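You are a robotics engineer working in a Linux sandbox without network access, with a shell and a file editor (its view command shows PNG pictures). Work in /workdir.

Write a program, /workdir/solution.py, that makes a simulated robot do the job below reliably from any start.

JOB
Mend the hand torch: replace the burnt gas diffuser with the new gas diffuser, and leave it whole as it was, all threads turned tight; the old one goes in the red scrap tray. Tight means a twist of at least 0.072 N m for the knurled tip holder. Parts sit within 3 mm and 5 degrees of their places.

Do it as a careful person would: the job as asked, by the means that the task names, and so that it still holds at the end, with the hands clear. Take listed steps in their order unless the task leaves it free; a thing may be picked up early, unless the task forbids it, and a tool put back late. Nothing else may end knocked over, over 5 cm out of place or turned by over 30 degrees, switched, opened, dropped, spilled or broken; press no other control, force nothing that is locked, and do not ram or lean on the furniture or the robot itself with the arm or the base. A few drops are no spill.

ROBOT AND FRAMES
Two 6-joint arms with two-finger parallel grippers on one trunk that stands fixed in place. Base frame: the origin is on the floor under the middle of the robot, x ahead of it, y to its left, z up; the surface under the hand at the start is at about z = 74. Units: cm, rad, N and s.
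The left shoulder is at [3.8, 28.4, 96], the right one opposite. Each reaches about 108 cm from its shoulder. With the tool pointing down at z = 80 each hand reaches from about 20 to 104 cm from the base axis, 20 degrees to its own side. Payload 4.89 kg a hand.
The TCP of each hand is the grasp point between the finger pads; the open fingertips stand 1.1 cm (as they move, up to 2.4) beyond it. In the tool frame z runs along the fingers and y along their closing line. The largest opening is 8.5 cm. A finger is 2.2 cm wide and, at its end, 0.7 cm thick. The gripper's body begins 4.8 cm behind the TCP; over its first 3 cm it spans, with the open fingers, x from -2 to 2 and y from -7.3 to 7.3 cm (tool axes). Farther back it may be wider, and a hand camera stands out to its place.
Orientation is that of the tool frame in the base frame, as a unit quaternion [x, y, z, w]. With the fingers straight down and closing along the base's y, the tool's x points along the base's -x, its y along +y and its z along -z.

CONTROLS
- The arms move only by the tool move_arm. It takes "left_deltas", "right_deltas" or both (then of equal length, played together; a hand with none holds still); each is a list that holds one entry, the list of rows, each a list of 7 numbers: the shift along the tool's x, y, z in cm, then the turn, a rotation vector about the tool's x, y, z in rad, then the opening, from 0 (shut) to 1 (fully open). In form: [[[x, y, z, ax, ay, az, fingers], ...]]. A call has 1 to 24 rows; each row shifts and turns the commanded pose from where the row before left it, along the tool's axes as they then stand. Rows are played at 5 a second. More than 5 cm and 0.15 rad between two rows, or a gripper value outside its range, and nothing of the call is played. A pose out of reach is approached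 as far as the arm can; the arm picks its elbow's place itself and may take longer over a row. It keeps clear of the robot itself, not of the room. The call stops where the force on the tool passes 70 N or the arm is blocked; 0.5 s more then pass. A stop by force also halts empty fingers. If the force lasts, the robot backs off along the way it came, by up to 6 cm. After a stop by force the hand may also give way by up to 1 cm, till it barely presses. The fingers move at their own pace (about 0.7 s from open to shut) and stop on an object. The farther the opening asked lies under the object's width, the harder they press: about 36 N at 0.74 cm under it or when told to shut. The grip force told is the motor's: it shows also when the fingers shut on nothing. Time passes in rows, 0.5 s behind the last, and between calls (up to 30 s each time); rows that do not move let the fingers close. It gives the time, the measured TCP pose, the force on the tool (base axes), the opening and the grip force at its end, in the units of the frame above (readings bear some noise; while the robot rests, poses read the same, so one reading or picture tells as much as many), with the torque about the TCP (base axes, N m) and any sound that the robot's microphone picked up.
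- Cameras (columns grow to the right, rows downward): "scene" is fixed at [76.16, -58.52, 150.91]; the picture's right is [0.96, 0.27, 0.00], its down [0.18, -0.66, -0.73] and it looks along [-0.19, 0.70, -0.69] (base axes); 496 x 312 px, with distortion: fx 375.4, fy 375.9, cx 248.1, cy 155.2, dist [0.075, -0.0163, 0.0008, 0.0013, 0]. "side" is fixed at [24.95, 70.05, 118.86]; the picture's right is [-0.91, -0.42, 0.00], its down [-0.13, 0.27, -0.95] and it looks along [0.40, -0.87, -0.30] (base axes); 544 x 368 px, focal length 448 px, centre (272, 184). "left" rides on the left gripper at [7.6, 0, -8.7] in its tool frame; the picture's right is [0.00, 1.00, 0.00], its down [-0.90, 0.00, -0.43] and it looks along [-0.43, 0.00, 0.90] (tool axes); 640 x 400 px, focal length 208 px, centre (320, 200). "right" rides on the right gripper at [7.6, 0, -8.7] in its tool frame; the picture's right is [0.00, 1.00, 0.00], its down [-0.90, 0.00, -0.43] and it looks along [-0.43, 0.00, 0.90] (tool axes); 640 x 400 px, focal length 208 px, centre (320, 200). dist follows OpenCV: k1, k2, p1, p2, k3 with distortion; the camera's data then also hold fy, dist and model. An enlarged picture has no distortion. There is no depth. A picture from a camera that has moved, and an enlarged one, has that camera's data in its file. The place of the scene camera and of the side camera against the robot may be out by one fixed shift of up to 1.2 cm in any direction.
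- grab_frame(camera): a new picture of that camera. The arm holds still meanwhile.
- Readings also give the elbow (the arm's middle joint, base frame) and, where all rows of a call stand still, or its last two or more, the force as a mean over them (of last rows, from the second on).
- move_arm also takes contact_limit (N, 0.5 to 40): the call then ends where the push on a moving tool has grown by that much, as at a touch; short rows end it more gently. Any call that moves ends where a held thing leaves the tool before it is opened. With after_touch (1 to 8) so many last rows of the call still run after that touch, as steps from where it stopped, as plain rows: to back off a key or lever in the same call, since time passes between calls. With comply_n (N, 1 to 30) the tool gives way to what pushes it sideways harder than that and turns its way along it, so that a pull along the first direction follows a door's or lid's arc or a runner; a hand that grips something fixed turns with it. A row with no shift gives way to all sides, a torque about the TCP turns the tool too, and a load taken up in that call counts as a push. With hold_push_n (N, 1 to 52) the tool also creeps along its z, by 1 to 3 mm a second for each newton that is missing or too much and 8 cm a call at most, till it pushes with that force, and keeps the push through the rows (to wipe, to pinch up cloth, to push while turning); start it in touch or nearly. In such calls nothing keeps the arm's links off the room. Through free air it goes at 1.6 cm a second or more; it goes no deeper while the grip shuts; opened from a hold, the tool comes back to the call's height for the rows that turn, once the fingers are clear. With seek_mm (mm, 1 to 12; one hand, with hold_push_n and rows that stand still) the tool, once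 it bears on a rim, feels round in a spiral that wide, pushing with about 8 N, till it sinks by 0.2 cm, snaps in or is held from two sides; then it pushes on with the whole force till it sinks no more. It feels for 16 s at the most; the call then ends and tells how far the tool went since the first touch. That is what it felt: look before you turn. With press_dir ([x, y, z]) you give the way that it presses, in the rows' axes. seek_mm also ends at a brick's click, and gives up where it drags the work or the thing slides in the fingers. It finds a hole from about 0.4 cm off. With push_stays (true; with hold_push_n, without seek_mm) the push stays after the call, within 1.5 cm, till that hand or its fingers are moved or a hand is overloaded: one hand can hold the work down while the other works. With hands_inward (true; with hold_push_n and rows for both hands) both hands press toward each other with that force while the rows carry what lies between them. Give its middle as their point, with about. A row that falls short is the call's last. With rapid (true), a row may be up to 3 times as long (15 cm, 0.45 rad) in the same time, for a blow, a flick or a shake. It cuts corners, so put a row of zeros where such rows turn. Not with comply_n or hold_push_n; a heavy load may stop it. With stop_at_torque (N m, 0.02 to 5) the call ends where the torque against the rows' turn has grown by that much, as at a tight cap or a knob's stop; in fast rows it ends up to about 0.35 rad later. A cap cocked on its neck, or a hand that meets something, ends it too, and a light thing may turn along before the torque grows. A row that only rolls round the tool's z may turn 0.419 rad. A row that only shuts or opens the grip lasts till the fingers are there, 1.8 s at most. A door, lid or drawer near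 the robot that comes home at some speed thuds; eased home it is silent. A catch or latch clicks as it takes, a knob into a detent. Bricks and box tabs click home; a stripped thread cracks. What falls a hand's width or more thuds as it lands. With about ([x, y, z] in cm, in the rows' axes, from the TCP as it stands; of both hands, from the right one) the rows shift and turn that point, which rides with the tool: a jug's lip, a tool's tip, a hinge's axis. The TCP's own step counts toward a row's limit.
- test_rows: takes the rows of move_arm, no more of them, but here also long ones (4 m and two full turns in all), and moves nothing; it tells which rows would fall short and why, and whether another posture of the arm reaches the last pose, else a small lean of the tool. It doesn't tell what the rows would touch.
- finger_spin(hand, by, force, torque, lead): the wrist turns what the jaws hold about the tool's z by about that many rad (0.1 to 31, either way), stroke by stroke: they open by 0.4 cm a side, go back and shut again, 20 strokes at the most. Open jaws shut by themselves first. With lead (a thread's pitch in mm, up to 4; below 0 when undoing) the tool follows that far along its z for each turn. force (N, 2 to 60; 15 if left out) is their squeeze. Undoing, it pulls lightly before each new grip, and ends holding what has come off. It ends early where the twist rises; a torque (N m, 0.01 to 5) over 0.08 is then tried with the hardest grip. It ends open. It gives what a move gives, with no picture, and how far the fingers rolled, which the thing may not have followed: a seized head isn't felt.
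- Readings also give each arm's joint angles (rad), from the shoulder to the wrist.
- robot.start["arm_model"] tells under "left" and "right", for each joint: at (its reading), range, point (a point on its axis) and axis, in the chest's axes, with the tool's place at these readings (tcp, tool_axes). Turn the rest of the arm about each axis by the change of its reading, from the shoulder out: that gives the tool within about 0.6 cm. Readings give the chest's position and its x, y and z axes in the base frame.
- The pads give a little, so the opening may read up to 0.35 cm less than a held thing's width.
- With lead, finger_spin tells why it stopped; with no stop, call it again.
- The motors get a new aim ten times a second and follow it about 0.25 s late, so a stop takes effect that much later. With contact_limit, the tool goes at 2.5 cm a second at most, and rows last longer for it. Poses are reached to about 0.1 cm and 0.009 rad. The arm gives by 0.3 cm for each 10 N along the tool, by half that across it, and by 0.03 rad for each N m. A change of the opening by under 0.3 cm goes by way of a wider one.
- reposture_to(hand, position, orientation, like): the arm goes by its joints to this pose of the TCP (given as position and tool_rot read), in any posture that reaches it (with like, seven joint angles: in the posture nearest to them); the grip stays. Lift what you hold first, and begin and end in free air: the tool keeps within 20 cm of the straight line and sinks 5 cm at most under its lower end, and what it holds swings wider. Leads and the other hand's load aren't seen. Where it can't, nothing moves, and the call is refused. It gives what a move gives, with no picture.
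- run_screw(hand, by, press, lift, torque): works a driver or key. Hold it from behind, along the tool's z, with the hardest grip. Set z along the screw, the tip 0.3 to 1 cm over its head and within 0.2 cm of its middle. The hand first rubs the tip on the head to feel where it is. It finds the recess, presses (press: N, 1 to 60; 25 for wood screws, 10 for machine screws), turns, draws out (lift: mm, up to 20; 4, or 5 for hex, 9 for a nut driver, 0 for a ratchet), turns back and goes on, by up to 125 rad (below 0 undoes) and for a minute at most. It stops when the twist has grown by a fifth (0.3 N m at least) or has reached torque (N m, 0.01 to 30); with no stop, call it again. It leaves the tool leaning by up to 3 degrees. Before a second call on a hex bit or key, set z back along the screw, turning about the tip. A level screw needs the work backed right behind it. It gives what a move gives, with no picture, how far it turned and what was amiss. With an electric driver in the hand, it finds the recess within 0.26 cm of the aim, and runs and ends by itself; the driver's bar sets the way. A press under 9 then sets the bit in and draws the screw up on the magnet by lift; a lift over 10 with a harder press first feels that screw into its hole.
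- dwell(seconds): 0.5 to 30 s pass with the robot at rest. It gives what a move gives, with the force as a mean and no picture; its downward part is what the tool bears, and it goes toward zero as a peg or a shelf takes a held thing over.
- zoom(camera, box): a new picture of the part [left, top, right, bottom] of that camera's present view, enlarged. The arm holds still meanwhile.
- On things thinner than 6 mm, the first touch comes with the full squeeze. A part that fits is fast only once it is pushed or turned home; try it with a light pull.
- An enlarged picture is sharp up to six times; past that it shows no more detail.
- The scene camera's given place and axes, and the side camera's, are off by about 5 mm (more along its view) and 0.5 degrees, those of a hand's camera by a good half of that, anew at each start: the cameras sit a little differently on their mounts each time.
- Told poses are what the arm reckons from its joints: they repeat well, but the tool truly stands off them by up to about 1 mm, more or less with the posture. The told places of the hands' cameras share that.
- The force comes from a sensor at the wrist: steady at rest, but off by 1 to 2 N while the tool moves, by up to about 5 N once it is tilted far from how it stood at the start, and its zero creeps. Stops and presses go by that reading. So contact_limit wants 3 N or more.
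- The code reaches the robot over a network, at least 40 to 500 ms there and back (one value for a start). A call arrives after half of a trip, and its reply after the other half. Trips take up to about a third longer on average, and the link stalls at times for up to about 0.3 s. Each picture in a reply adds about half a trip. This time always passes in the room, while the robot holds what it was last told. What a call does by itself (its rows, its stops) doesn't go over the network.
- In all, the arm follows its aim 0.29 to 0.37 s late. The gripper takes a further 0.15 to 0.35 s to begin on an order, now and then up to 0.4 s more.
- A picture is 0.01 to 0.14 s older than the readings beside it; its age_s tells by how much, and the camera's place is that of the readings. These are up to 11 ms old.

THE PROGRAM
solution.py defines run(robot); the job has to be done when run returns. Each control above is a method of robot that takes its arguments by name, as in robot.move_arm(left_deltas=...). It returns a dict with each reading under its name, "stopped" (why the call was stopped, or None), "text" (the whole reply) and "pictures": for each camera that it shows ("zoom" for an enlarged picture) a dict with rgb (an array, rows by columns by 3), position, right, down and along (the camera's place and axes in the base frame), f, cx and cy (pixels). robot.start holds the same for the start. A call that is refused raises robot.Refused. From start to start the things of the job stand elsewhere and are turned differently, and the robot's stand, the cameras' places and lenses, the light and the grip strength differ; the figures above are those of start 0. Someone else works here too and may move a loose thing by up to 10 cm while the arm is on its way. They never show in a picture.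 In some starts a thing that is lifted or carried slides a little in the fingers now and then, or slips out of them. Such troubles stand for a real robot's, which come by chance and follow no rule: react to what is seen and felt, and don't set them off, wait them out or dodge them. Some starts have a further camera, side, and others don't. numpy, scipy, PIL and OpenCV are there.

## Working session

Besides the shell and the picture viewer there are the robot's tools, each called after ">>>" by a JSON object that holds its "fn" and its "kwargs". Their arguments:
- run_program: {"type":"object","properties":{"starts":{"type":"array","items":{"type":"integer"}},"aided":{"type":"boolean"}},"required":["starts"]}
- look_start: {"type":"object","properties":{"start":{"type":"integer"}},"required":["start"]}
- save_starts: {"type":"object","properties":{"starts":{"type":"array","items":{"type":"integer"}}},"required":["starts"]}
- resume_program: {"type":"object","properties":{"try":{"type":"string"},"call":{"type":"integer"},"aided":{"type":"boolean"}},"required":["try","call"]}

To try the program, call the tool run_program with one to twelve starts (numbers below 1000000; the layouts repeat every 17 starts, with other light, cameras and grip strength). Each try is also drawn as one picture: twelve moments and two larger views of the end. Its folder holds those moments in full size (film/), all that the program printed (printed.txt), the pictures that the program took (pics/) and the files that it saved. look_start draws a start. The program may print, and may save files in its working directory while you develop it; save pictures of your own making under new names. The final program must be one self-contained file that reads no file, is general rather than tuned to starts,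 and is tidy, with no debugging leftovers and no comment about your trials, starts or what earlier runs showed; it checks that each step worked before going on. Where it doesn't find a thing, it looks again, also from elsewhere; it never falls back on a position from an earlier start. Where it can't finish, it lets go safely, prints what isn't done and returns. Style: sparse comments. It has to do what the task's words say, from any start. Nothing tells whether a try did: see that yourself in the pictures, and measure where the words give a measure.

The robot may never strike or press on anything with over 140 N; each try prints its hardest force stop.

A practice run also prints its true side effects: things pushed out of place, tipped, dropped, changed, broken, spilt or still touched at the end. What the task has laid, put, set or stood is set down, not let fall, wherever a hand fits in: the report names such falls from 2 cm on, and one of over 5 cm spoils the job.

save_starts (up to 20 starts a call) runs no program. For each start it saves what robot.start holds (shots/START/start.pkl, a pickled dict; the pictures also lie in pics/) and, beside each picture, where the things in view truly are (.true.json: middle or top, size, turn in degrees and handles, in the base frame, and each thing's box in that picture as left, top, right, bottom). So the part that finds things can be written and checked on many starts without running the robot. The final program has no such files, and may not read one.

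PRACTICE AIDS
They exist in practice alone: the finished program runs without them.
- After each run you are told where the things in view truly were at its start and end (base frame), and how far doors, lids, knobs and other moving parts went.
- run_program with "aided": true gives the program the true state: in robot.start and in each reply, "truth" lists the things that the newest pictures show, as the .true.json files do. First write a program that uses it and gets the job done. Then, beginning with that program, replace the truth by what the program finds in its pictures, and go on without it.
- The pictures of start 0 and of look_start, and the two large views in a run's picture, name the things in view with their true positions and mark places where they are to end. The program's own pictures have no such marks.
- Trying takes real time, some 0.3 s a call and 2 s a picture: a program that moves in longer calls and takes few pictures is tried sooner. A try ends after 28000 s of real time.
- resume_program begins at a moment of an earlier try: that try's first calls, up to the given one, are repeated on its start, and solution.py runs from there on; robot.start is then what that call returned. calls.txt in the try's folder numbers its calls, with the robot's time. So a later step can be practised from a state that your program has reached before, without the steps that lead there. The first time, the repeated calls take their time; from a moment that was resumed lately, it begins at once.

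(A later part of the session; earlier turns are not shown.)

View /tmp/m.png

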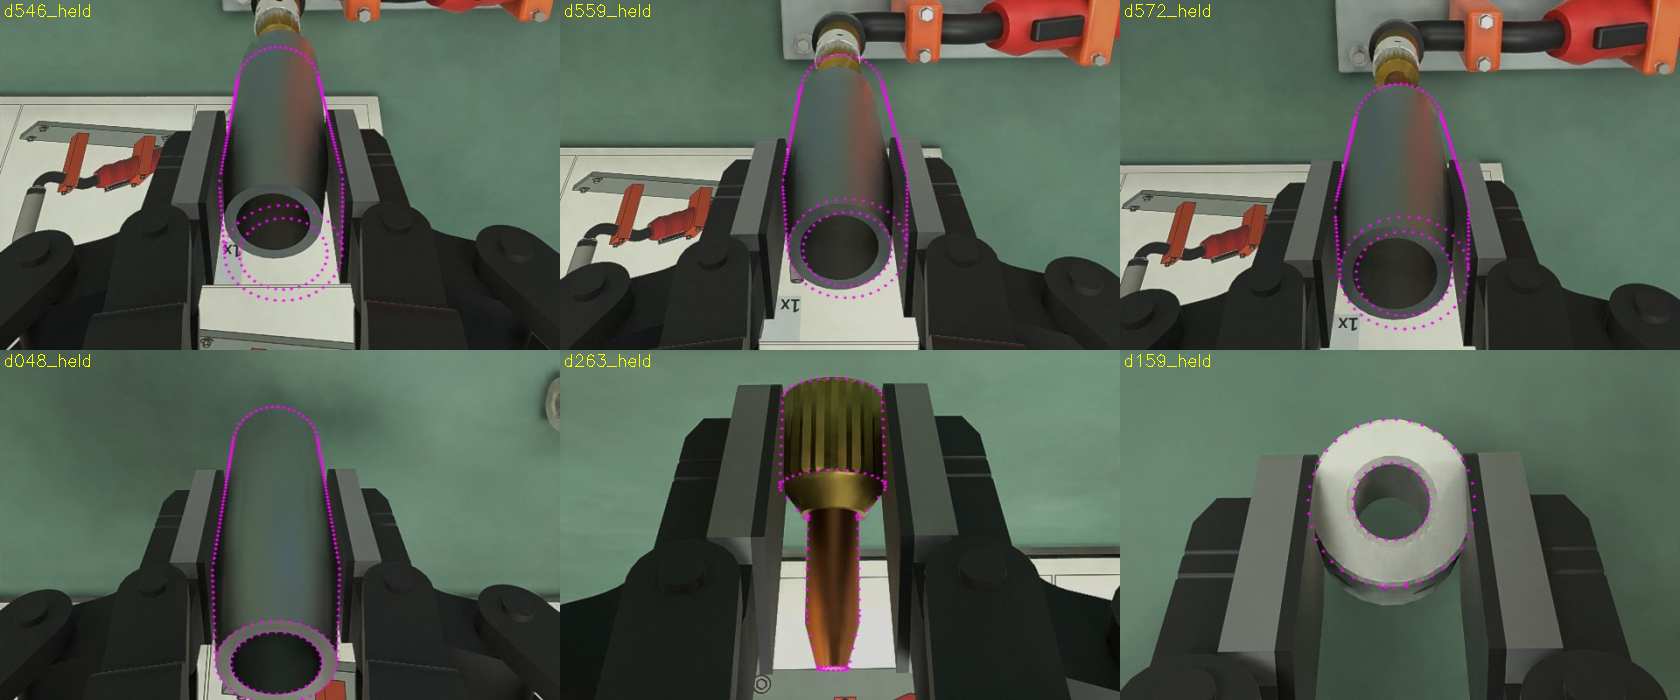

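```bash
cd /workdir/dev; wc -l src/*.py; cat build.sh; cat src/a_parts.py src/b_view.py src/c_find.py
```

```text
  127 src/a_parts.py
  141 src/b_view.py
   79 src/c_find.py
  175 src/d_spot.py
  205 src/e_world.py
   96 src/f_plan.py
  128 src/g_hand.py
  229 src/h_bench.py
  316 src/i_job.py
 1496 total
#!/bin/bash
# build.sh [extra files]: the program, with optional development files after it
cd /workdir/dev; cat src/*.py "$@" > ../solution.py; python3 -m py_compile ../solution.py && wc -l ../solution.py
"""Replace the gas diffuser of a hand torch. Lengths are in cm, places in the base frame."""
from dataclasses import dataclass
from itertools import product

import cv2
import numpy as np
from scipy.ndimage import grey_closing
from scipy.optimize import least_squares
from scipy.spatial.transform import Rotation

UP = np.array([0.0, 0.0, 1.0])
BENCH_Z = 74.0
ROOM = np.array([[15.0, -80.0], [120.0, 70.0]])  # the lowest and the highest (x, y) that are looked at


class Mishap(Exception):
    """A step went wrong and may be tried again."""


class GiveUp(Exception):
    """The job cannot be finished."""


def unit(v):
    return v / (np.linalg.norm(v, axis=-1, keepdims=True) + 1e-12)


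def distance(a, b):
    return np.linalg.norm(np.subtract(a, b), axis=-1)


def turn(rotvec):
    return Rotation.from_rotvec(rotvec).as_matrix()


def heading(angle):
    return np.array([np.cos(angle), np.sin(angle), 0.0])


def frame_along(axis):
    x = unit(np.cross(np.eye(3)[np.argmin(np.abs(axis))], axis))
    return np.column_stack([x, np.cross(axis, x), axis])


def circle(radius, z=0.0, count=24):
    a = np.linspace(0, 2 * np.pi, count, endpoint=False)
    return np.column_stack([radius * np.cos(a), radius * np.sin(a), z + 0 * a])


# ---------------------------------------------------------------- the parts

@dataclass
class Pose:
    """The middle of a part's foot and the direction from there to its top."""
    foot: np.ndarray
    axis: np.ndarray

    def at(self, h):
        return self.foot + np.multiply.outer(h, self.axis)

    @property
    def upright(self):
        return self.axis[2] > 0.97


@dataclass(eq=False)
class Part:
    """A turned part of the torch head."""
    name: str
    colour: str
    profile: list   # (height, radius) from the bore at the foot round to the top
    creases: tuple  # the corners of the profile that show as lines
    grip: tuple     # the heights between which the fingers take it
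    width: float    # the opening that is read when it is held
    seat: float     # the height of its foot over the bench when it is fitted

    def __post_init__(self):
        self.length = self.profile[-1][0]
        self.radius = max(r for _, r in self.profile)

    def radius_at(self, h):
        return np.interp(h, *zip(*self.profile[1:-1]))

    def middle(self, pose):
        return pose.at(self.length / 2)

    def outline(self, eye):
        """Edge points and their tangents as seen from eye, in the part's own frame."""
        points, tangents = [], []
        steps = np.diff(self.profile, axis=0)
        for index, (h, r) in enumerate(self.profile):
            rim = circle(r, h, int(14 + 26 * r))
            out = unit(rim * [1, 1, 0])
            facing = np.array([((dh * out - dr * UP) * (eye - rim)).sum(axis=1) > 0
                               for dh, dr in steps[max(index - 1, 0):index + 1]])
            shown = facing.any(axis=0) & ((index in self.creases) | ~facing.all(axis=0))
            points.append(rim[shown])
            tangents.append(np.cross(UP, out[shown]))
        reach, bearing = np.hypot(eye[0], eye[1]) + 1e-9, np.arctan2(eye[1], eye[0])
        for (h0, r0), (dh, dr) in zip(self.profile, steps):
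            count, slope = int(dh / 0.15), dr / max(dh, 1e-6)
            graze = (r0 + slope * (eye[2] - h0)) / reach
            if count and abs(graze) < 1:
                h = (np.arange(count) + 0.5) / count * dh
                for side in (-1, 1):
                    out = heading(bearing + side * np.arccos(graze))
                    points.append(np.outer(r0 + slope * h, out) + np.outer(h0 + h, UP))
                    tangents.append(np.tile(unit(slope * out + UP), (count, 1)))
        points, tangents = np.vstack(points), np.vstack(tangents)
        rays = points + np.geomspace(0.08, 8, 16)[:, None, None] * unit(eye - points)
        h, r = rays[..., 2], np.hypot(rays[..., 0], rays[..., 1])
        hidden = ((h > 0.01) & (h < self.length - 0.01) & (r < self.radius_at(h) - 0.02)).any(axis=0)
        return points[~hidden], tangents[~hidden]


SHROUD = Part("gas shroud", "pale", [(0, 1.14), (0, 1.36), (5.8, 1.36), (8, 1.05), (8, 0.785)],
              creases=(0, 1, 3, 4), grip=(2.9, 5.8), width=2.76, seat=11.2)
HOLDER = Part("tip holder", "brass",
              [(0, 0.43), (0, 0.84), (1.53, 0.84), (1.96, 0.48), (1.96, 0.39), (3.47, 0.39), (4.18, 0.22), (4.18, 0)],
              creases=(0, 1, 2, 6), grip=(0.25, 1.53), width=1.62, seat=14.8)
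DIFFUSER = dict(profile=[(0, 0.45), (0, 0.92), (0.06, 0.98), (1.94, 0.98), (2, 0.92), (2, 0.45)],
                creases=(0, 5), grip=(0.35, 2.0), width=1.95, seat=12.8)
NEW = Part("new gas diffuser", "pale", **DIFFUSER)
BURNT = Part("burnt gas diffuser", "brown", **DIFFUSER)
STUD_TOP = 15.7
MOUTH_HEIGHT = SHROUD.seat + SHROUD.length
MOUTH_RADIUS = SHROUD.profile[-1][1]


# ---------------------------------------------------------------- pictures

class View:
    """A picture with its camera; mount is a hand camera's offset from its told place."""

    def __init__(self, picture, mount=np.zeros(6), gain=None):
        self.f = picture["f"]
        self.centre = np.array([picture["cx"], picture["cy"]]) - 0.5
        axes = np.column_stack([picture[k] for k in ("right", "down", "along")])
        self.told = np.array(picture["position"], float), Rotation.from_matrix(axes).as_matrix()
        self.set_mount(mount)
        raw = np.asarray(picture["rgb"], np.float32)
        self.gain = self.white_balance(raw) if gain is None else gain
        self.rgb = np.minimum(raw * self.gain, 255 * self.gain.min()).astype(np.float32)
        self.tone = np.sqrt(self.rgb + 10)
        self.masks = {}

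    def set_mount(self, mount):
        position, axes = self.told
        self.eye, self.axes = position + axes @ mount[:3], axes @ turn(mount[3:])

    def white_balance(self, raw):
        """The gain that gives the bench its usual green."""
        spots = np.stack(np.meshgrid(np.arange(40, 80), np.arange(-30, 25), [BENCH_Z]), axis=-1)
        r, g, b = colours = self.sample(raw, spots).reshape(-1, 3).T
        green = (g > 1.05 * r) & (g > 0.95 * b) & (g > 30)
        return [110, 140, 120] / np.median(colours[:, green], axis=1) if green.any() else np.ones(3)

    def mask(self, colour):
        if not self.masks:
            smooth = cv2.GaussianBlur(self.rgb, (0, 0), 0.6)
            hue, sat, val = cv2.split(cv2.cvtColor(smooth / 255, cv2.COLOR_RGB2HSV))
            green = (2 * smooth[..., 1] > 1.12 * (smooth[..., 0] + smooth[..., 2])) & (hue > 90) & (hue < 180)
            self.masks = {name: mask.astype(np.float32) for name, mask in dict(
                bench=green & (val > 0.2),
                grey=(~green & (sat < 0.25)) | (val < 0.2),
                white=~green & (sat < 0.25) & (val > 0.6),
                pale=~green & (sat < 0.25) & (val > 0.28),
                red=((hue < 10) | (hue > 340)) & (sat > 0.25) & (val > 0.3),
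                orange=(hue > 10) & (hue < 28) & (sat > 0.35) & (val > 0.55),
                brass=(hue > 15) & (hue < 70) & (sat > 0.3) & (val > 0.2),
                brown=(hue > 10) & (hue < 50) & (sat > 0.25) & (val > 0.12) & (val < 0.7),
                blue=(hue > 195) & (hue < 240) & (sat > 0.3) & (val > 0.3)).items()}
        return self.masks[colour]

    def project(self, points):
        local = (points - self.eye) @ self.axes
        return self.centre + self.f * local[..., :2] / np.maximum(local[..., 2:], 1e-3)

    def on_level(self, pixels, z):
        flat = (np.asarray(pixels, float) - self.centre) / self.f
        rays = np.concatenate([flat, np.ones_like(flat[..., :1])], axis=-1) @ self.axes.T
        return self.eye + rays * (z - self.eye[2]) / np.minimum(rays[..., 2:], -1e-3)

    def sample(self, image, points):
        """The values of an image at points of the room; 0 outside the picture."""
        pixels = self.project(points).astype(np.float32)
        values = cv2.remap(image, pixels.reshape(len(pixels), -1, 2), None, cv2.INTER_LINEAR)
        return values.reshape(pixels.shape[:-1] + image.shape[2:])

    def px_per_cm(self, point):
        return self.f / max((point - self.eye) @ self.axes[:, 2], 1.0)

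    def shows(self, pixels, margin=2):
        size = np.array(self.rgb.shape[1::-1])
        return ((pixels > margin) & (pixels < size - 1 - margin)).all(axis=-1)

    def outline(self, part, pose):
        """The part's edge points, their pixels and the normals there."""
        frame = frame_along(pose.axis)
        local, tangents = part.outline((self.eye - pose.foot) @ frame)
        points = pose.foot + local @ frame.T
        pixels = self.project(points)
        along = unit(self.project(points + 0.01 * tangents @ frame.T) - pixels)
        return points, pixels, along[:, ::-1] * [1, -1]

    def edge_offsets(self, pixels, normals, reach):
        """The distance along each normal to the best edge nearby, and that edge's contrast."""
        span = int(np.ceil(reach)) + 3
        steps = np.arange(-span, span + 1.0)
        across = normals[:, ::-1] * [1, -1]
        grid = (pixels[:, None, None] + steps[:, None, None] * normals[:, None, None]
                + np.arange(-2.0, 3)[:, None] * across[:, None, None]).astype(np.float32)
        lines = cv2.remap(self.tone, grid.reshape(len(pixels), -1, 2), None, cv2.INTER_LINEAR,
                          borderMode=cv2.BORDER_REPLICATE).reshape(*grid.shape[:3], 3).mean(axis=2)
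        slope = np.linalg.norm(2 * (lines[:, 3:-1] - lines[:, 1:-3]) + lines[:, 4:] - lines[:, :-4], axis=-1) / 6
        steps, mid = steps[3:-3], slope[:, 1:-1]
        peaks = (mid >= slope[:, :-2]) & (mid >= slope[:, 2:])
        best = np.argmax(peaks * mid / (mid + 1.0) * np.exp(-(steps / reach) ** 2), axis=1)
        rows = np.arange(len(pixels))
        before, peak, after = (slope[rows, best + k] for k in range(3))
        fine = 0.5 * (before - after) / np.minimum(before - 2 * peak + after, -1e-6)
        return steps[best] + np.clip(fine, -0.5, 0.5), peak * peaks[rows, best]


def find_edges(view, part, pose, reach_cm):
    """The part's edge points with the pixels found for them, normals, weights and pixels per cm."""
    points, pixels, normals = view.outline(part, pose)
    scale = view.px_per_cm(part.middle(pose))
    offsets, contrast = view.edge_offsets(pixels, normals, max(reach_cm * scale, 2.0))
    weights = view.shows(pixels) * contrast ** 2 / (contrast ** 2 + 0.25 ** 2)
    return points, pixels + offsets[:, None] * normals, normals, weights, scale


def edge_hits(view, part, pose):
    """The part's edge points, and how well each lies on an edge of the picture."""
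    points, pixels, normals, weights, scale = find_edges(view, part, pose, 0.08)
    miss = ((view.project(points) - pixels) * normals).sum(axis=1) / max(0.05 * scale, 1.2)
    return points, weights * np.exp(-miss ** 2)


def edge_support(view, part, pose):
    return edge_hits(view, part, pose)[1].mean()


def fit_edges(views, part, start, shifts, swings, reaches=(0.3, 0.2, 0.12, 0.08, 0.06)):
    """Fit a pose to the edges. It may move by multiples of the vectors in shifts and swings."""
    shifts, swings = np.reshape(shifts, (-1, 3)), np.reshape(swings, (-1, 3))

    def model(x):
        axis = turn(x[len(shifts):] @ swings) @ start.axis
        return Pose(part.middle(start) + x[:len(shifts)] @ shifts - part.length / 2 * axis, axis)

    def residuals(x):
        moved = model(x)
        swing = turn(np.cross(pose.axis, moved.axis))
        misses = []
        for view, (points, pixels, normals, weights, scale) in zip(views, found):
            shown = view.project(moved.foot + (points - pose.foot) @ swing.T)
            miss = ((shown - pixels) * normals).sum(axis=1) / scale / (reach / 3)
            misses.append(np.sqrt(weights * np.log1p(miss ** 2)) * np.sign(miss))
        return np.concatenate(misses + [x])

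    best = np.zeros(len(shifts) + len(swings))
    for reach in reaches:
        pose = model(best)
        found = [find_edges(view, part, pose, reach) for view in views]
        best = least_squares(residuals, best, max_nfev=8).x
    return model(best)


# ---------------------------------------------------------------- finding the furniture

def oblong(u0, u1, w0, w1, h, count=6):
    """Points along the sides of an oblong at the height h; the side at u1 comes last."""
    corners = np.array([[u1, w1, h], [u0, w1, h], [u0, w0, h], [u1, w0, h], [u1, w1, h]])
    return np.vstack([np.linspace(a, b, count, endpoint=False) for a, b in zip(corners, corners[1:])])


def on_leaflet(points):
    """Fold flat points up onto the leaflet's sloping face."""
    return np.outer(points[:, 0], LEAFLET_FACE) + points * [0, 1, 0]


LEAFLET_FACE = unit(np.array([13.2, 0, 26.5]))

# Each pattern lists (colour, weight, points); the points' first axis is the thing's heading.
CRADLE = [("white", 1, oblong(-3.5, 18.5, -3.5, 3.5, 0.6, 8)), ("bench", 1, oblong(-4.6, 19.6, -4.6, 4.6, 0.3, 8)),
          ("orange", 1, oblong(4.4, 5.6, -1.5, 1.5, 9.5, 2)), ("orange", 1, oblong(14.4, 15.6, -2.5, 2.5, 7.4, 2)),
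          ("red", 1, oblong(10, 13, -1.3, 1.3, 6.5, 2))]
TRAY = [("red", 1, oblong(-4, 4, -2.5, 2.5, 0.5, 3)), ("red", 1, oblong(-5.7, 5.7, -4.2, 4.2, 2.5)),
        ("red", -1, oblong(-6.6, 6.6, -5.1, 5.1, 2.5)), ("bench", 0.5, oblong(-7.5, 7.5, -6, 6, 0, 3))]
PEG_PLATE = [("blue", 1, oblong(-8.6, 8.6, -2.1, 2.1, 0.8)), ("blue", 0.5, oblong(-7.5, 4, -1, 1, 0.8, 4)),
             ("blue", -1, oblong(-9.5, 9.5, -3, 3, 0.8)), ("blue", -0.2, circle(0.7, 2.8, 8) + [6, 0, 0])]
LEAFLET = [("white", 2, on_leaflet(oblong(0.6, 14, -20.4, 20.4, 0, 12))),
           ("white", -1, on_leaflet(oblong(-0.8, 14, -21.8, 21.8, 0, 12)[:36])),
           ("bench", 0.5, np.linspace([-1.2, -20, 0], [-1.2, 20, 0], 12))]


@dataclass
class Place:
    """Where a thing stands on the bench."""
    origin: np.ndarray
    yaw: float

    def to_base(self, points):
        return self.origin + np.asarray(points, float) @ turn(self.yaw * UP).T


def level_grid(z, step):
    x, y = np.meshgrid(np.arange(*ROOM[:, 0], step), np.arange(*ROOM[:, 1], step))
    return np.stack([x, y, z + 0 * x], axis=-1)


def bench_corners(views, level):
    """The lowest and the highest (x, y) of the bench top."""
    green = np.max([view.sample(view.mask("bench"), level_grid(level, 1.0)) for view in views], axis=0) > 0.5
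    green = cv2.morphologyEx(green.astype(np.uint8), cv2.MORPH_OPEN, np.ones((5, 5), np.uint8))
    patches = cv2.findContours(green, cv2.RETR_EXTERNAL, cv2.CHAIN_APPROX_SIMPLE)[0]
    if not patches:
        raise Mishap("the bench was not seen")
    rim = max(patches, key=cv2.contourArea)[:, 0]
    return ROOM[0] + [rim.min(axis=0), rim.max(axis=0)]


def pattern_scores(views, pattern, places, level, blur_cm):
    """How well each (x, y, yaw) of places fits the pictures, up to 1."""
    scores = np.zeros(len(places))
    for view, (colour, weight, points) in product(views, pattern):
        mask = cv2.GaussianBlur(view.mask(colour), (0, 0), blur_cm * view.f / (view.eye[2] - level))
        u, w, h = points.T
        for k in range(0, len(places), 10000):
            x, y, yaw = places[k:k + 10000].T[:, :, None]
            cos, sin = np.cos(yaw), np.sin(yaw)
            spots = np.stack([x + u * cos - w * sin, y + u * sin + w * cos, level + h + 0 * x], axis=-1)
            scores[k:k + 10000] += weight * view.sample(mask, spots).mean(axis=1)
    return scores / len(views) / sum(max(weight, 0) for _, weight, _ in pattern)


def find_place(views, pattern, level):
    """The place on the bench that fits a pattern best, and its score."""
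    places = np.array(list(product(np.arange(26, 104, 2.0), np.arange(-50, 50, 2.0), np.radians(range(0, 360, 10)))))
    steps = np.array(list(product((-1, 0, 1), repeat=3))) * [1, 1, 0.08]
    for step, keep in ((1.0, 150), (0.6, 80), (0.4, 40), (0.25, 20), (0.15, 5), (0.1, 1)):
        scores = pattern_scores(views, pattern, places, level, step)
        best = places[np.argsort(-scores)[:keep]]
        places = np.unique((best[:, None] + step * steps).reshape(-1, 3).round(4), axis=0)
    return Place(np.array([*best[0, :2], level]), best[0, 2]), float(scores.max())
```

```bash
cd /workdir/dev; cat src/d_spot.py src/e_world.py
```

```text
# ---------------------------------------------------------------- finding the parts

def mouth_rim(view, guess):
    """Pixels on the rim of the shroud's dark mouth, or None."""
    grey = cv2.GaussianBlur(view.rgb.mean(axis=2), (0, 0), 1.2)
    scale = view.px_per_cm(guess)
    best_error, rim = 0.04, None
    for level in np.geomspace(25, 130, 14):
        for contour in cv2.findContours((grey < level).astype(np.uint8), cv2.RETR_LIST, cv2.CHAIN_APPROX_NONE)[0]:
            pixels = contour[:, 0].astype(float)
            if not 3 * scale < len(pixels) < 12 * scale:
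                continue
            flat = view.on_level(pixels, guess[2])[:, :2]
            centre = cv2.fitEllipse(flat.astype(np.float32))[0]
            radii = distance(flat, centre)
            error = radii.std() + 0.1 * abs(radii.mean() - MOUTH_RADIUS)
            dark_inside = cv2.contourArea(contour, oriented=True) < 0
            if error < best_error and dark_inside and distance(centre, guess[:2]) < 3:
                best_error, rim = error, pixels
    if rim is None:
        return None
    normals = unit(np.roll(rim, 5, axis=0) - np.roll(rim, -5, axis=0))[:, ::-1] * [1, -1]
    pick = np.linspace(0, len(rim) - 1, 40).astype(int)
    return rim[pick] + view.edge_offsets(rim[pick], normals[pick], 3.0)[0][:, None] * normals[pick]


def solve_mount(sights, guess):
    """The mouth's place and the camera's mount from (view, rim) pairs, and the misfit that is left."""
    def misses(x):
        found = []
        for view, rim in sights:
            view.set_mount(x[4:])
            found.append(distance(view.on_level(rim, x[2])[:, :2], x[:2]) - x[3])
        return np.concatenate(found)

    spread = np.array([0.3, 0.3, 0.3, 0.005, 0.005, 0.005])
    start = np.concatenate([guess, [MOUTH_RADIUS], np.zeros(6)])
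    x = least_squares(lambda x: np.concatenate([misses(x) / 0.06, x[4:] / spread]), start,
                      loss="soft_l1", x_scale=np.concatenate([np.full(4, 0.3), spread])).x
    return x[:3], x[4:], float(np.sqrt(np.mean(misses(x) ** 2)))


def blobs(view, mask, z, size):
    """The points of a level where a patch of a mask, about size cm long, stands out, and how clearly."""
    grid = level_grid(z, 0.25)
    flat = view.sample(mask, grid)
    score = cv2.GaussianBlur(flat, (0, 0), 2.5) - cv2.GaussianBlur(flat, (0, 0), 5 * size)
    peaks = (score > 0.12) & (score == cv2.dilate(score, np.ones((15, 15), np.uint8)))
    return grid[peaks], score[peaks]


def likely_points(view, part, level, solids):
    """Where a picture may show a part beside the known solids, likeliest first."""
    unknown = np.ones(view.rgb.shape[:2], np.float32)
    for solid in solids:
        cv2.fillConvexPoly(unknown, cv2.convexHull(view.project(solid.corners).round().astype(np.int32)), 0)
    points, scores = blobs(view, unknown * view.mask(part.colour), level + 1.2, part.length)
    if part is SHROUD:  # standing, it mirrors the bench but for its mouth
        mouths, clear = blobs(view, unknown * view.mask("grey"), level + part.length, 2.0)
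        points, scores = np.vstack([points, mouths]), np.concatenate([scores, clear])
    return points[np.argsort(-scores)]


def resting_poses(part, spot):
    """The ways in which a part may stand or lie on a spot."""
    poses = [Pose(spot, UP)]
    if part is SHROUD:
        poses.append(Pose(spot + part.length * UP, -UP))
    count, dips = {SHROUD: (60, [0]), HOLDER: (36, [0, -0.2])}.get(part, (24, [0]))
    for angle, dip in product(np.arange(count) * 2 * np.pi / count, dips):
        axis = unit(heading(angle) + dip * UP)
        poses.append(Pose(spot + (part.radius - 1.5 * dip) * UP - part.length / 2 * axis * [1, 1, 0], axis))
    return poses


def match_outline(view, part, poses, reach_cm, keep):
    """Slide each trial pose over the picture; the best ones, moved on their level."""
    scale = view.px_per_cm(part.middle(poses[0]))
    shrink = min(1.0, 12 / scale)
    small = cv2.resize(view.tone, None, fx=shrink, fy=shrink, interpolation=cv2.INTER_AREA)
    gy, gx = np.gradient(cv2.GaussianBlur(small, (0, 0), 1.0), axis=(0, 1))
    xx, yy, xy = (cv2.GaussianBlur(g.sum(axis=2), (0, 0), 0.8) for g in (gx * gx, gy * gy, gx * gy))
    slide = int(reach_cm * scale * shrink) + 1
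    grain = np.pad((xx - yy + 2j * xy) / (xx + yy + 0.06), 2 * slide)
    windows = np.lib.stride_tricks.sliding_window_view(grain, (2 * slide + 1, 2 * slide + 1))
    found = []
    for pose in poses:
        _, pixels, normals = view.outline(part, pose)
        cells = np.round((pixels + 0.5) * shrink - 0.5).astype(int) + slide
        inside = ((cells >= 0) & (cells < windows.shape[1::-1])).all(axis=1)
        phase = (normals[inside, 0] - 1j * normals[inside, 1]) ** 2
        score = np.tensordot(phase, windows[cells[inside, 1], cells[inside, 0]], 1).real / len(cells)
        row, column = np.unravel_index(np.argmax(score), score.shape)
        middle = part.middle(pose)
        moved = view.on_level(view.project(middle) + (np.array([column, row]) - slide) / shrink, middle[2])
        found.append((score[row, column], Pose(pose.foot + moved - middle, pose.axis)))
    return [pose for _, pose in sorted(found, key=lambda item: -item[0])[:keep]]


def refine(views, part, pose):
    lean = 0.01 if abs(pose.axis[2]) > 0.995 else 0.12
    shifts = np.diag([0.5, 0.5, 0.5 if len(views) > 1 else 0.05])
    return fit_edges(views, part, pose, shifts, lean * frame_along(pose.axis).T[:2])


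def ring_on(view, pose, h, radius):
    """Points round a part's axis, and which of them face the camera."""
    out = circle(1, count=60) @ frame_along(pose.axis).T
    points = pose.at(h) + radius * out
    return points, (out * unit(view.eye - points)).sum(axis=1) > 0.15


def likeness(view, part, pose):
    """How much the picture looks like the part in this pose; 0 if the colours are wrong."""
    points, hits = edge_hits(view, part, pose)
    heights = (points - pose.foot) @ pose.axis / part.length
    if part in (NEW, SHROUD) and abs(pose.axis[2]) > 0.9:
        (end, inner), (_, outer) = part.profile[:-3:-1] if pose.axis[2] > 0 else part.profile[:2]
        bore, face = (view.sample(view.rgb, ring_on(view, pose, end, r)[0][None]).mean()
                      for r in (0.65 * inner, (inner + outer) / 2))
        if bore > 0.8 * face:
            return 0.0
        if part is SHROUD:
            return 0.9 * hits[np.abs(heights - end / part.length) < 0.005].mean()
    body = np.vstack([ring_on(view, pose, h, 0.7 * part.radius_at(h))[0] for h in np.linspace(0.2, part.length, 8)])
    if view.sample(view.mask(part.colour), body[None]).mean() < 0.3:
        return 0.0
    left = (points - pose.foot) @ np.cross(pose.axis, view.eye - pose.foot) > 0
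    sides = (heights < 0.15, heights > 0.85, left, ~left)
    return (2 * hits.mean() + min(hits[side].mean() for side in sides if side.sum() > 4)) / 3


def identify(view, part, spot, reach_cm=2.0):
    """(likeness, pose) for the ways in which a part may rest near a spot, best first."""
    poses = [refine([view], part, pose) for pose in match_outline(view, part, resting_poses(part, spot), reach_cm, 5)]
    return sorted(((likeness(view, part, pose), pose) for pose in poses), key=lambda item: -item[0])


def triangulate(views, part, poses):
    """(likeness, pose) that fits two views best, from the poses that were found in the first."""
    fits = []
    for pose in poses + [Pose(poses[0].at(part.length), -poses[0].axis)] * (part is SHROUD):
        ray = views[0].eye - part.middle(pose)
        slid = [Pose(pose.foot + ray * rise / ray[2], pose.axis) for rise in np.arange(-0.9, 2.0, 0.15)]
        fit = refine(views, part, max(slid, key=lambda trial: edge_support(views[1], part, trial)))
        fits.append((np.mean([likeness(view, part, fit) for view in views]), fit))
    return max(fits, key=lambda item: item[0])


def right_way_up(views, part, pose):
    """A diffuser's gas holes lie nearer to its top than to its foot."""
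    darkness = np.zeros(2)
    for view, (index, h) in product(views, enumerate((0.8, 1.2))):
        points, facing = ring_on(view, pose, h, part.radius)
        if facing.sum() > 8:
            grey = view.sample(view.rgb, points[facing][None])[0].mean(axis=1)
            darkness[index] += np.mean(1 - grey / np.maximum(grey_closing(grey, 7), 1))
    return Pose(pose.at(part.length), -pose.axis) if darkness[0] > 1.5 * darkness[1] + 0.01 else pose


def fit_held(view, part, pose, tool_axes):
    """The pose of a part between the fingers; it counts as slid or swung only if that fits clearly better."""
    x, y, z = tool_axes.T
    middle = part.middle(pose)
    unmoved = fit_edges([view], part, pose, [0.1 * x, 0.05 * y], [], (0.12, 0.08, 0.06))
    trials = []
    for swing, across, along in product(np.arange(-4, 5) * 0.1, np.arange(-3, 4) * 0.15, np.arange(-3, 7) * 0.15):
        axis = turn(swing * y) @ pose.axis
        trials.append(Pose(middle + across * x + along * z - part.length / 2 * axis, axis))
    trials.sort(key=lambda trial: -edge_support(view, part, trial))
    fits = [fit_edges([view], part, trial, [0.3 * x, 0.03 * y, 0.3 * z], [0.1 * y, 0.005 * x], (0.12, 0.08, 0.06))
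            for trial in [pose] + trials[:4]]
    return max([unmoved] + fits, key=lambda fit: edge_support(view, part, fit) + 0.1 * (fit is unmoved))


# ---------------------------------------------------------------- what is in the way

@dataclass
class Solid:
    """A box, grown by a radius."""
    centre: np.ndarray
    axes: np.ndarray
    half: np.ndarray
    radius: float = 0.0

    @property
    def corners(self):
        signs = np.array(list(product((-1, 1), repeat=3)))
        return self.centre + signs * (self.half + self.radius + 0.25) @ self.axes.T


def block(place, u0, u1, w0, w1, h0, h1):
    low, high = np.array([[u0, w0, h0], [u1, w1, h1]], float)
    return Solid(place.to_base((low + high) / 2), turn(place.yaw * UP), (high - low) / 2)


def rod(a, b, radius):
    return Solid((a + b) / 2, frame_along(unit(b - a)), distance(a, b) / 2 * UP, radius)


def stud(place, u, w, top, radius):
    return rod(place.to_base([u, w, 0]), place.to_base([u, w, top - 0.6 * radius]), radius)


def cradle_solids(place):
    torch = [((0, 0, 11.5), (0, 0, 18.5), 1.4), ((0, 0, 10.6), (0, 0, 11), 1.45), ((0, 0, 9), (2, 0, 8), 0.85),
             ((2, 0, 8), (7, 0, 7.7), 0.85), ((9.5, 0, 6.8), (19, 0, 3.5), 1.9)]
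    hose = [(19, 0, 3.5), (22, -1, 3), (28, -6, 1.5), (34, -12, 1.2), (43, -17, 1.2), (52, -32, 1.2)]
    rods = torch + [(a, b, 1.8) for a, b in zip(hose, hose[1:])]
    return ([block(place, -4, 19, -4, 4, 0, 0.6), block(place, 4, 6, -1.9, 1.9, 0, 9.9),
             block(place, 14, 16, -2.9, 2.9, 0, 7.8)]
            + [stud(place, u, w, 1.2, 0.55) for u, w in product((-2.8, 17.8), (-2.8, 2.8))]
            + [rod(place.to_base(a), place.to_base(b), radius) for a, b, radius in rods])


def tray_solids(place):
    return ([block(place, -6, 6, -4.5, 4.5, 0, 0.4)]
            + [block(place, u - 0.15, u + 0.15, -4.5, 4.5, 0, 2.5) for u in (-5.85, 5.85)]
            + [block(place, -6, 6, w - 0.15, w + 0.15, 0, 2.5) for w in (-4.35, 4.35)])


def peg_plate_solids(place):
    return [block(place, -9, 9, -2.5, 2.5, 0, 0.8), stud(place, 6, 0, 2.8, 1.0),
            stud(place, 0, 0, 1.8, 0.3), stud(place, -6, 0, 1.8, 0.3)]


def leaflet_solids(place):
    back = np.cross([0, 1, 0], LEAFLET_FACE)
    axes = turn(place.yaw * UP) @ np.column_stack([back, [0, 1, 0], LEAFLET_FACE])
    return [Solid(place.to_base(14.85 * LEAFLET_FACE + 6 * back), axes, np.array([6, 21, 14.85]), 0.2)]


def part_solids(part, pose):
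    if part is HOLDER:
        return [rod(pose.at(0.5), pose.at(1.2), part.radius), rod(pose.at(1.5), pose.at(3.9), 0.4)]
    return [rod(pose.at(0.6 * part.radius), pose.at(part.length - 0.6 * part.radius), part.radius)]


def gaps(solids, points):
    """The distance from each point to the nearest solid, negative inside one."""
    least = np.full(np.shape(points)[:-1], np.inf)
    for solid in solids:
        over = np.abs((points - solid.centre) @ solid.axes) - solid.half
        gap = np.linalg.norm(np.maximum(over, 0), axis=-1) + np.minimum(over.max(axis=-1), 0)
        least = np.minimum(least, gap - solid.radius)
    return least


def in_sight(solids, eye, points, margin=0.0):
    """Whether the lines from eye to the points are free, leaving out their last 1.5 cm."""
    steps = np.geomspace(1.5, 30, 24).reshape(-1, *[1] * np.ndim(points))
    return (gaps(solids, points + steps * unit(eye - points)) > margin * np.minimum(steps[..., 0] / 6, 1)).all(axis=0)


# ---------------------------------------------------------------- the shape of the hand

CAMERA = np.array([7.65, 0, -8.68])
CAMERA_AXES = np.column_stack([[0, 1, 0], [-0.9025, 0, -0.4307], [-0.4307, 0, 0.9025]])
FULL_OPENING = 8.5


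@dataclass
class Stance:
    """A pose of the tool: fingers down, turned by yaw, then tipped round the closing line by pitch."""
    position: np.ndarray
    yaw: float = 0.0
    pitch: float = 0.0

    @property
    def axes(self):
        cy, sy, cp, sp = np.cos(self.yaw), np.sin(self.yaw), np.cos(self.pitch), np.sin(self.pitch)
        return np.array([[-cy * cp, -sy, -cy * sp], [-sy * cp, cy, -sy * sp], [sp, 0, -cp]])

    def moved(self, shift):
        return Stance(self.position + shift, self.yaw, self.pitch)

    def at_height(self, z):
        return self.moved((z - self.position[2]) * UP)

    def to_base(self, pose):
        return Pose(self.position + self.axes @ pose.foot, self.axes @ pose.axis)

    def to_tool(self, pose):
        return Pose((pose.foot - self.position) @ self.axes, pose.axis @ self.axes)

    def toward(self, goal, step):
        """Even steps from here to the goal, none longer than step."""
        a, b = (np.array([*s.position, s.yaw, s.pitch]) for s in (self, goal))
        count = int(max(distance(a[:3], b[:3]) / step, distance(a[3:], b[3:]) / 0.135)) + 1
        return [Stance(x[:3], *x[3:]) for x in np.linspace(a, b, count + 1)[1:]]


def fingertip(opening):
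    """How far the fingertips stand beyond the TCP."""
    return float(np.interp(opening, [0, 2, 4, 6, 8.5], [2.4, 2.38, 2.2, 1.85, 1.1]))


def hand_balls(opening):
    """The gripper and its camera as balls (x, y, z, radius) in the tool frame, with some room to spare."""
    half, tip = opening / 2, fingertip(opening)
    balls = [(x, half + 0.38, tip - back, 0.38) for x in (-0.72, 0, 0.72) for back in (0.38, 1.1, 1.8, 2.5, 3.2)]
    balls += [(x, half + 0.9, tip - back, 0.55) for x in (-0.35, 0.35) for back in (1.1, 1.9, 2.7, 3.4)]
    for y, z in np.linspace((half + 2.4, tip - 4.2), (5.6 + 0.1 * opening, -6.6 - 0.17 * opening), 6):
        balls += [(x, y, z, 1.25) for x in (-0.5, 0.5)]
    for y, z in np.linspace((half + 0.7, tip - 4.6), (1.3, -7.5), 5):
        balls += [(x, y, z, 0.9) for x in (-1.3, 0, 1.3)]
    balls += [(0, 1, -6.5, 2.0), (0, 3, -8, 2.3)]
    balls += [(x, -y, z, r) for x, y, z, r in balls]
    balls += [(*point, 1.7) for point in circle(2.7, -10.5, 8)] + [(0, 0, z, 4.7) for z in (-12.5, -15, -17.5, -20)]
    return np.array(balls + [(-4.3, 0, -9.3, 2.3), (-4.3, 0, -11, 2.3), (8.5, 0, -10, 2.8), (5.5, 0, -11.3, 1.8)])


def part_balls(part, pose):
    heights = np.linspace(0.6 * part.radius, part.length - 0.6 * part.radius, int(part.length) + 1)
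    return np.column_stack([pose.at(heights), part.radius_at(heights)])


@dataclass
class Space:
    """The solids round an arm whose first joint stands at the point shoulder."""
    solids: list
    shoulder: np.ndarray

    @property
    def beside(self):
        """The same without the bench top, which is the first solid."""
        return Space(self.solids[1:], self.shoulder)

    def wrist(self, stance):
        """Points along the wrist, the forearm's end, and how far the last two joints are turned."""
        along = stance.axes[:, 2]
        centre = stance.position - 24.2 * along
        dx, dy, _ = centre - self.shoulder
        bearing = np.arctan2(dy, dx) - np.arcsin(13.4 / max(np.hypot(dx, dy), 14))
        side = heading(bearing + np.pi / 2)
        knuckle = centre + 10 * unit(np.cross(side, along))
        forearm = knuckle - 12.7 * side
        points = np.vstack([np.linspace(centre, knuckle, 3), np.linspace(knuckle + 2 * side, forearm - 2 * side, 4)])
        return points, forearm, abs(np.arcsin(side @ along)), abs(stance.yaw - bearing)

    def reaches(self, stance):
        """Whether the arm can take a stance with room in its joints."""
        _, forearm, bend, roll = self.wrist(stance)
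        return bend < 1.0 and roll < 2.6 and 25 < distance(forearm, self.shoulder) < 79

    def clearance(self, stances, balls):
        """The least gap between the solids and the wrist or the balls that ride on the tool."""
        points, radii = [], []
        for stance in stances:
            wrist, forearm, _, _ = self.wrist(stance)
            if distance(forearm, self.shoulder) > 82:
                return -np.inf
            points += [wrist, stance.position + balls[:, :3] @ stance.axes.T]
            radii += [np.full(len(wrist), 6.0), balls[:, 3]]
        return float(np.min(gaps(self.solids, np.vstack(points)) - np.concatenate(radii)))

    def fits(self, stance, balls, gap):
        return self.reaches(stance) and self.clearance([stance], balls) > gap

    def route(self, start, goal, balls):
        """Corners from start to goal: straight if that is free, or else over the top."""
        def room(a, b):
            return self.clearance([a] + a.toward(b, 1.5), balls)

        if room(start, goal) > 1.5:
            return [goal]
        ends = [min(self.clearance([end], balls) - 0.3, 0.5) for end in (start, goal)]
        routes = []
        for z in max(start.position[2], goal.position[2]) + np.array([0, 3, 6, 10, 15, 21, 28]):
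            a, b = start.at_height(z), goal.at_height(z)
            spare = min(room(a, b) - 1.5, room(start, a) - ends[0], room(b, goal) - ends[1])
            if spare >= 0:
                return [a, b, goal]
            routes.append((spare, [a, b, goal]))
        spare, corners = max(routes, key=lambda item: item[0])
        if spare < -1.2:
            raise Mishap("there is no free way for the hand")
        return corners
```

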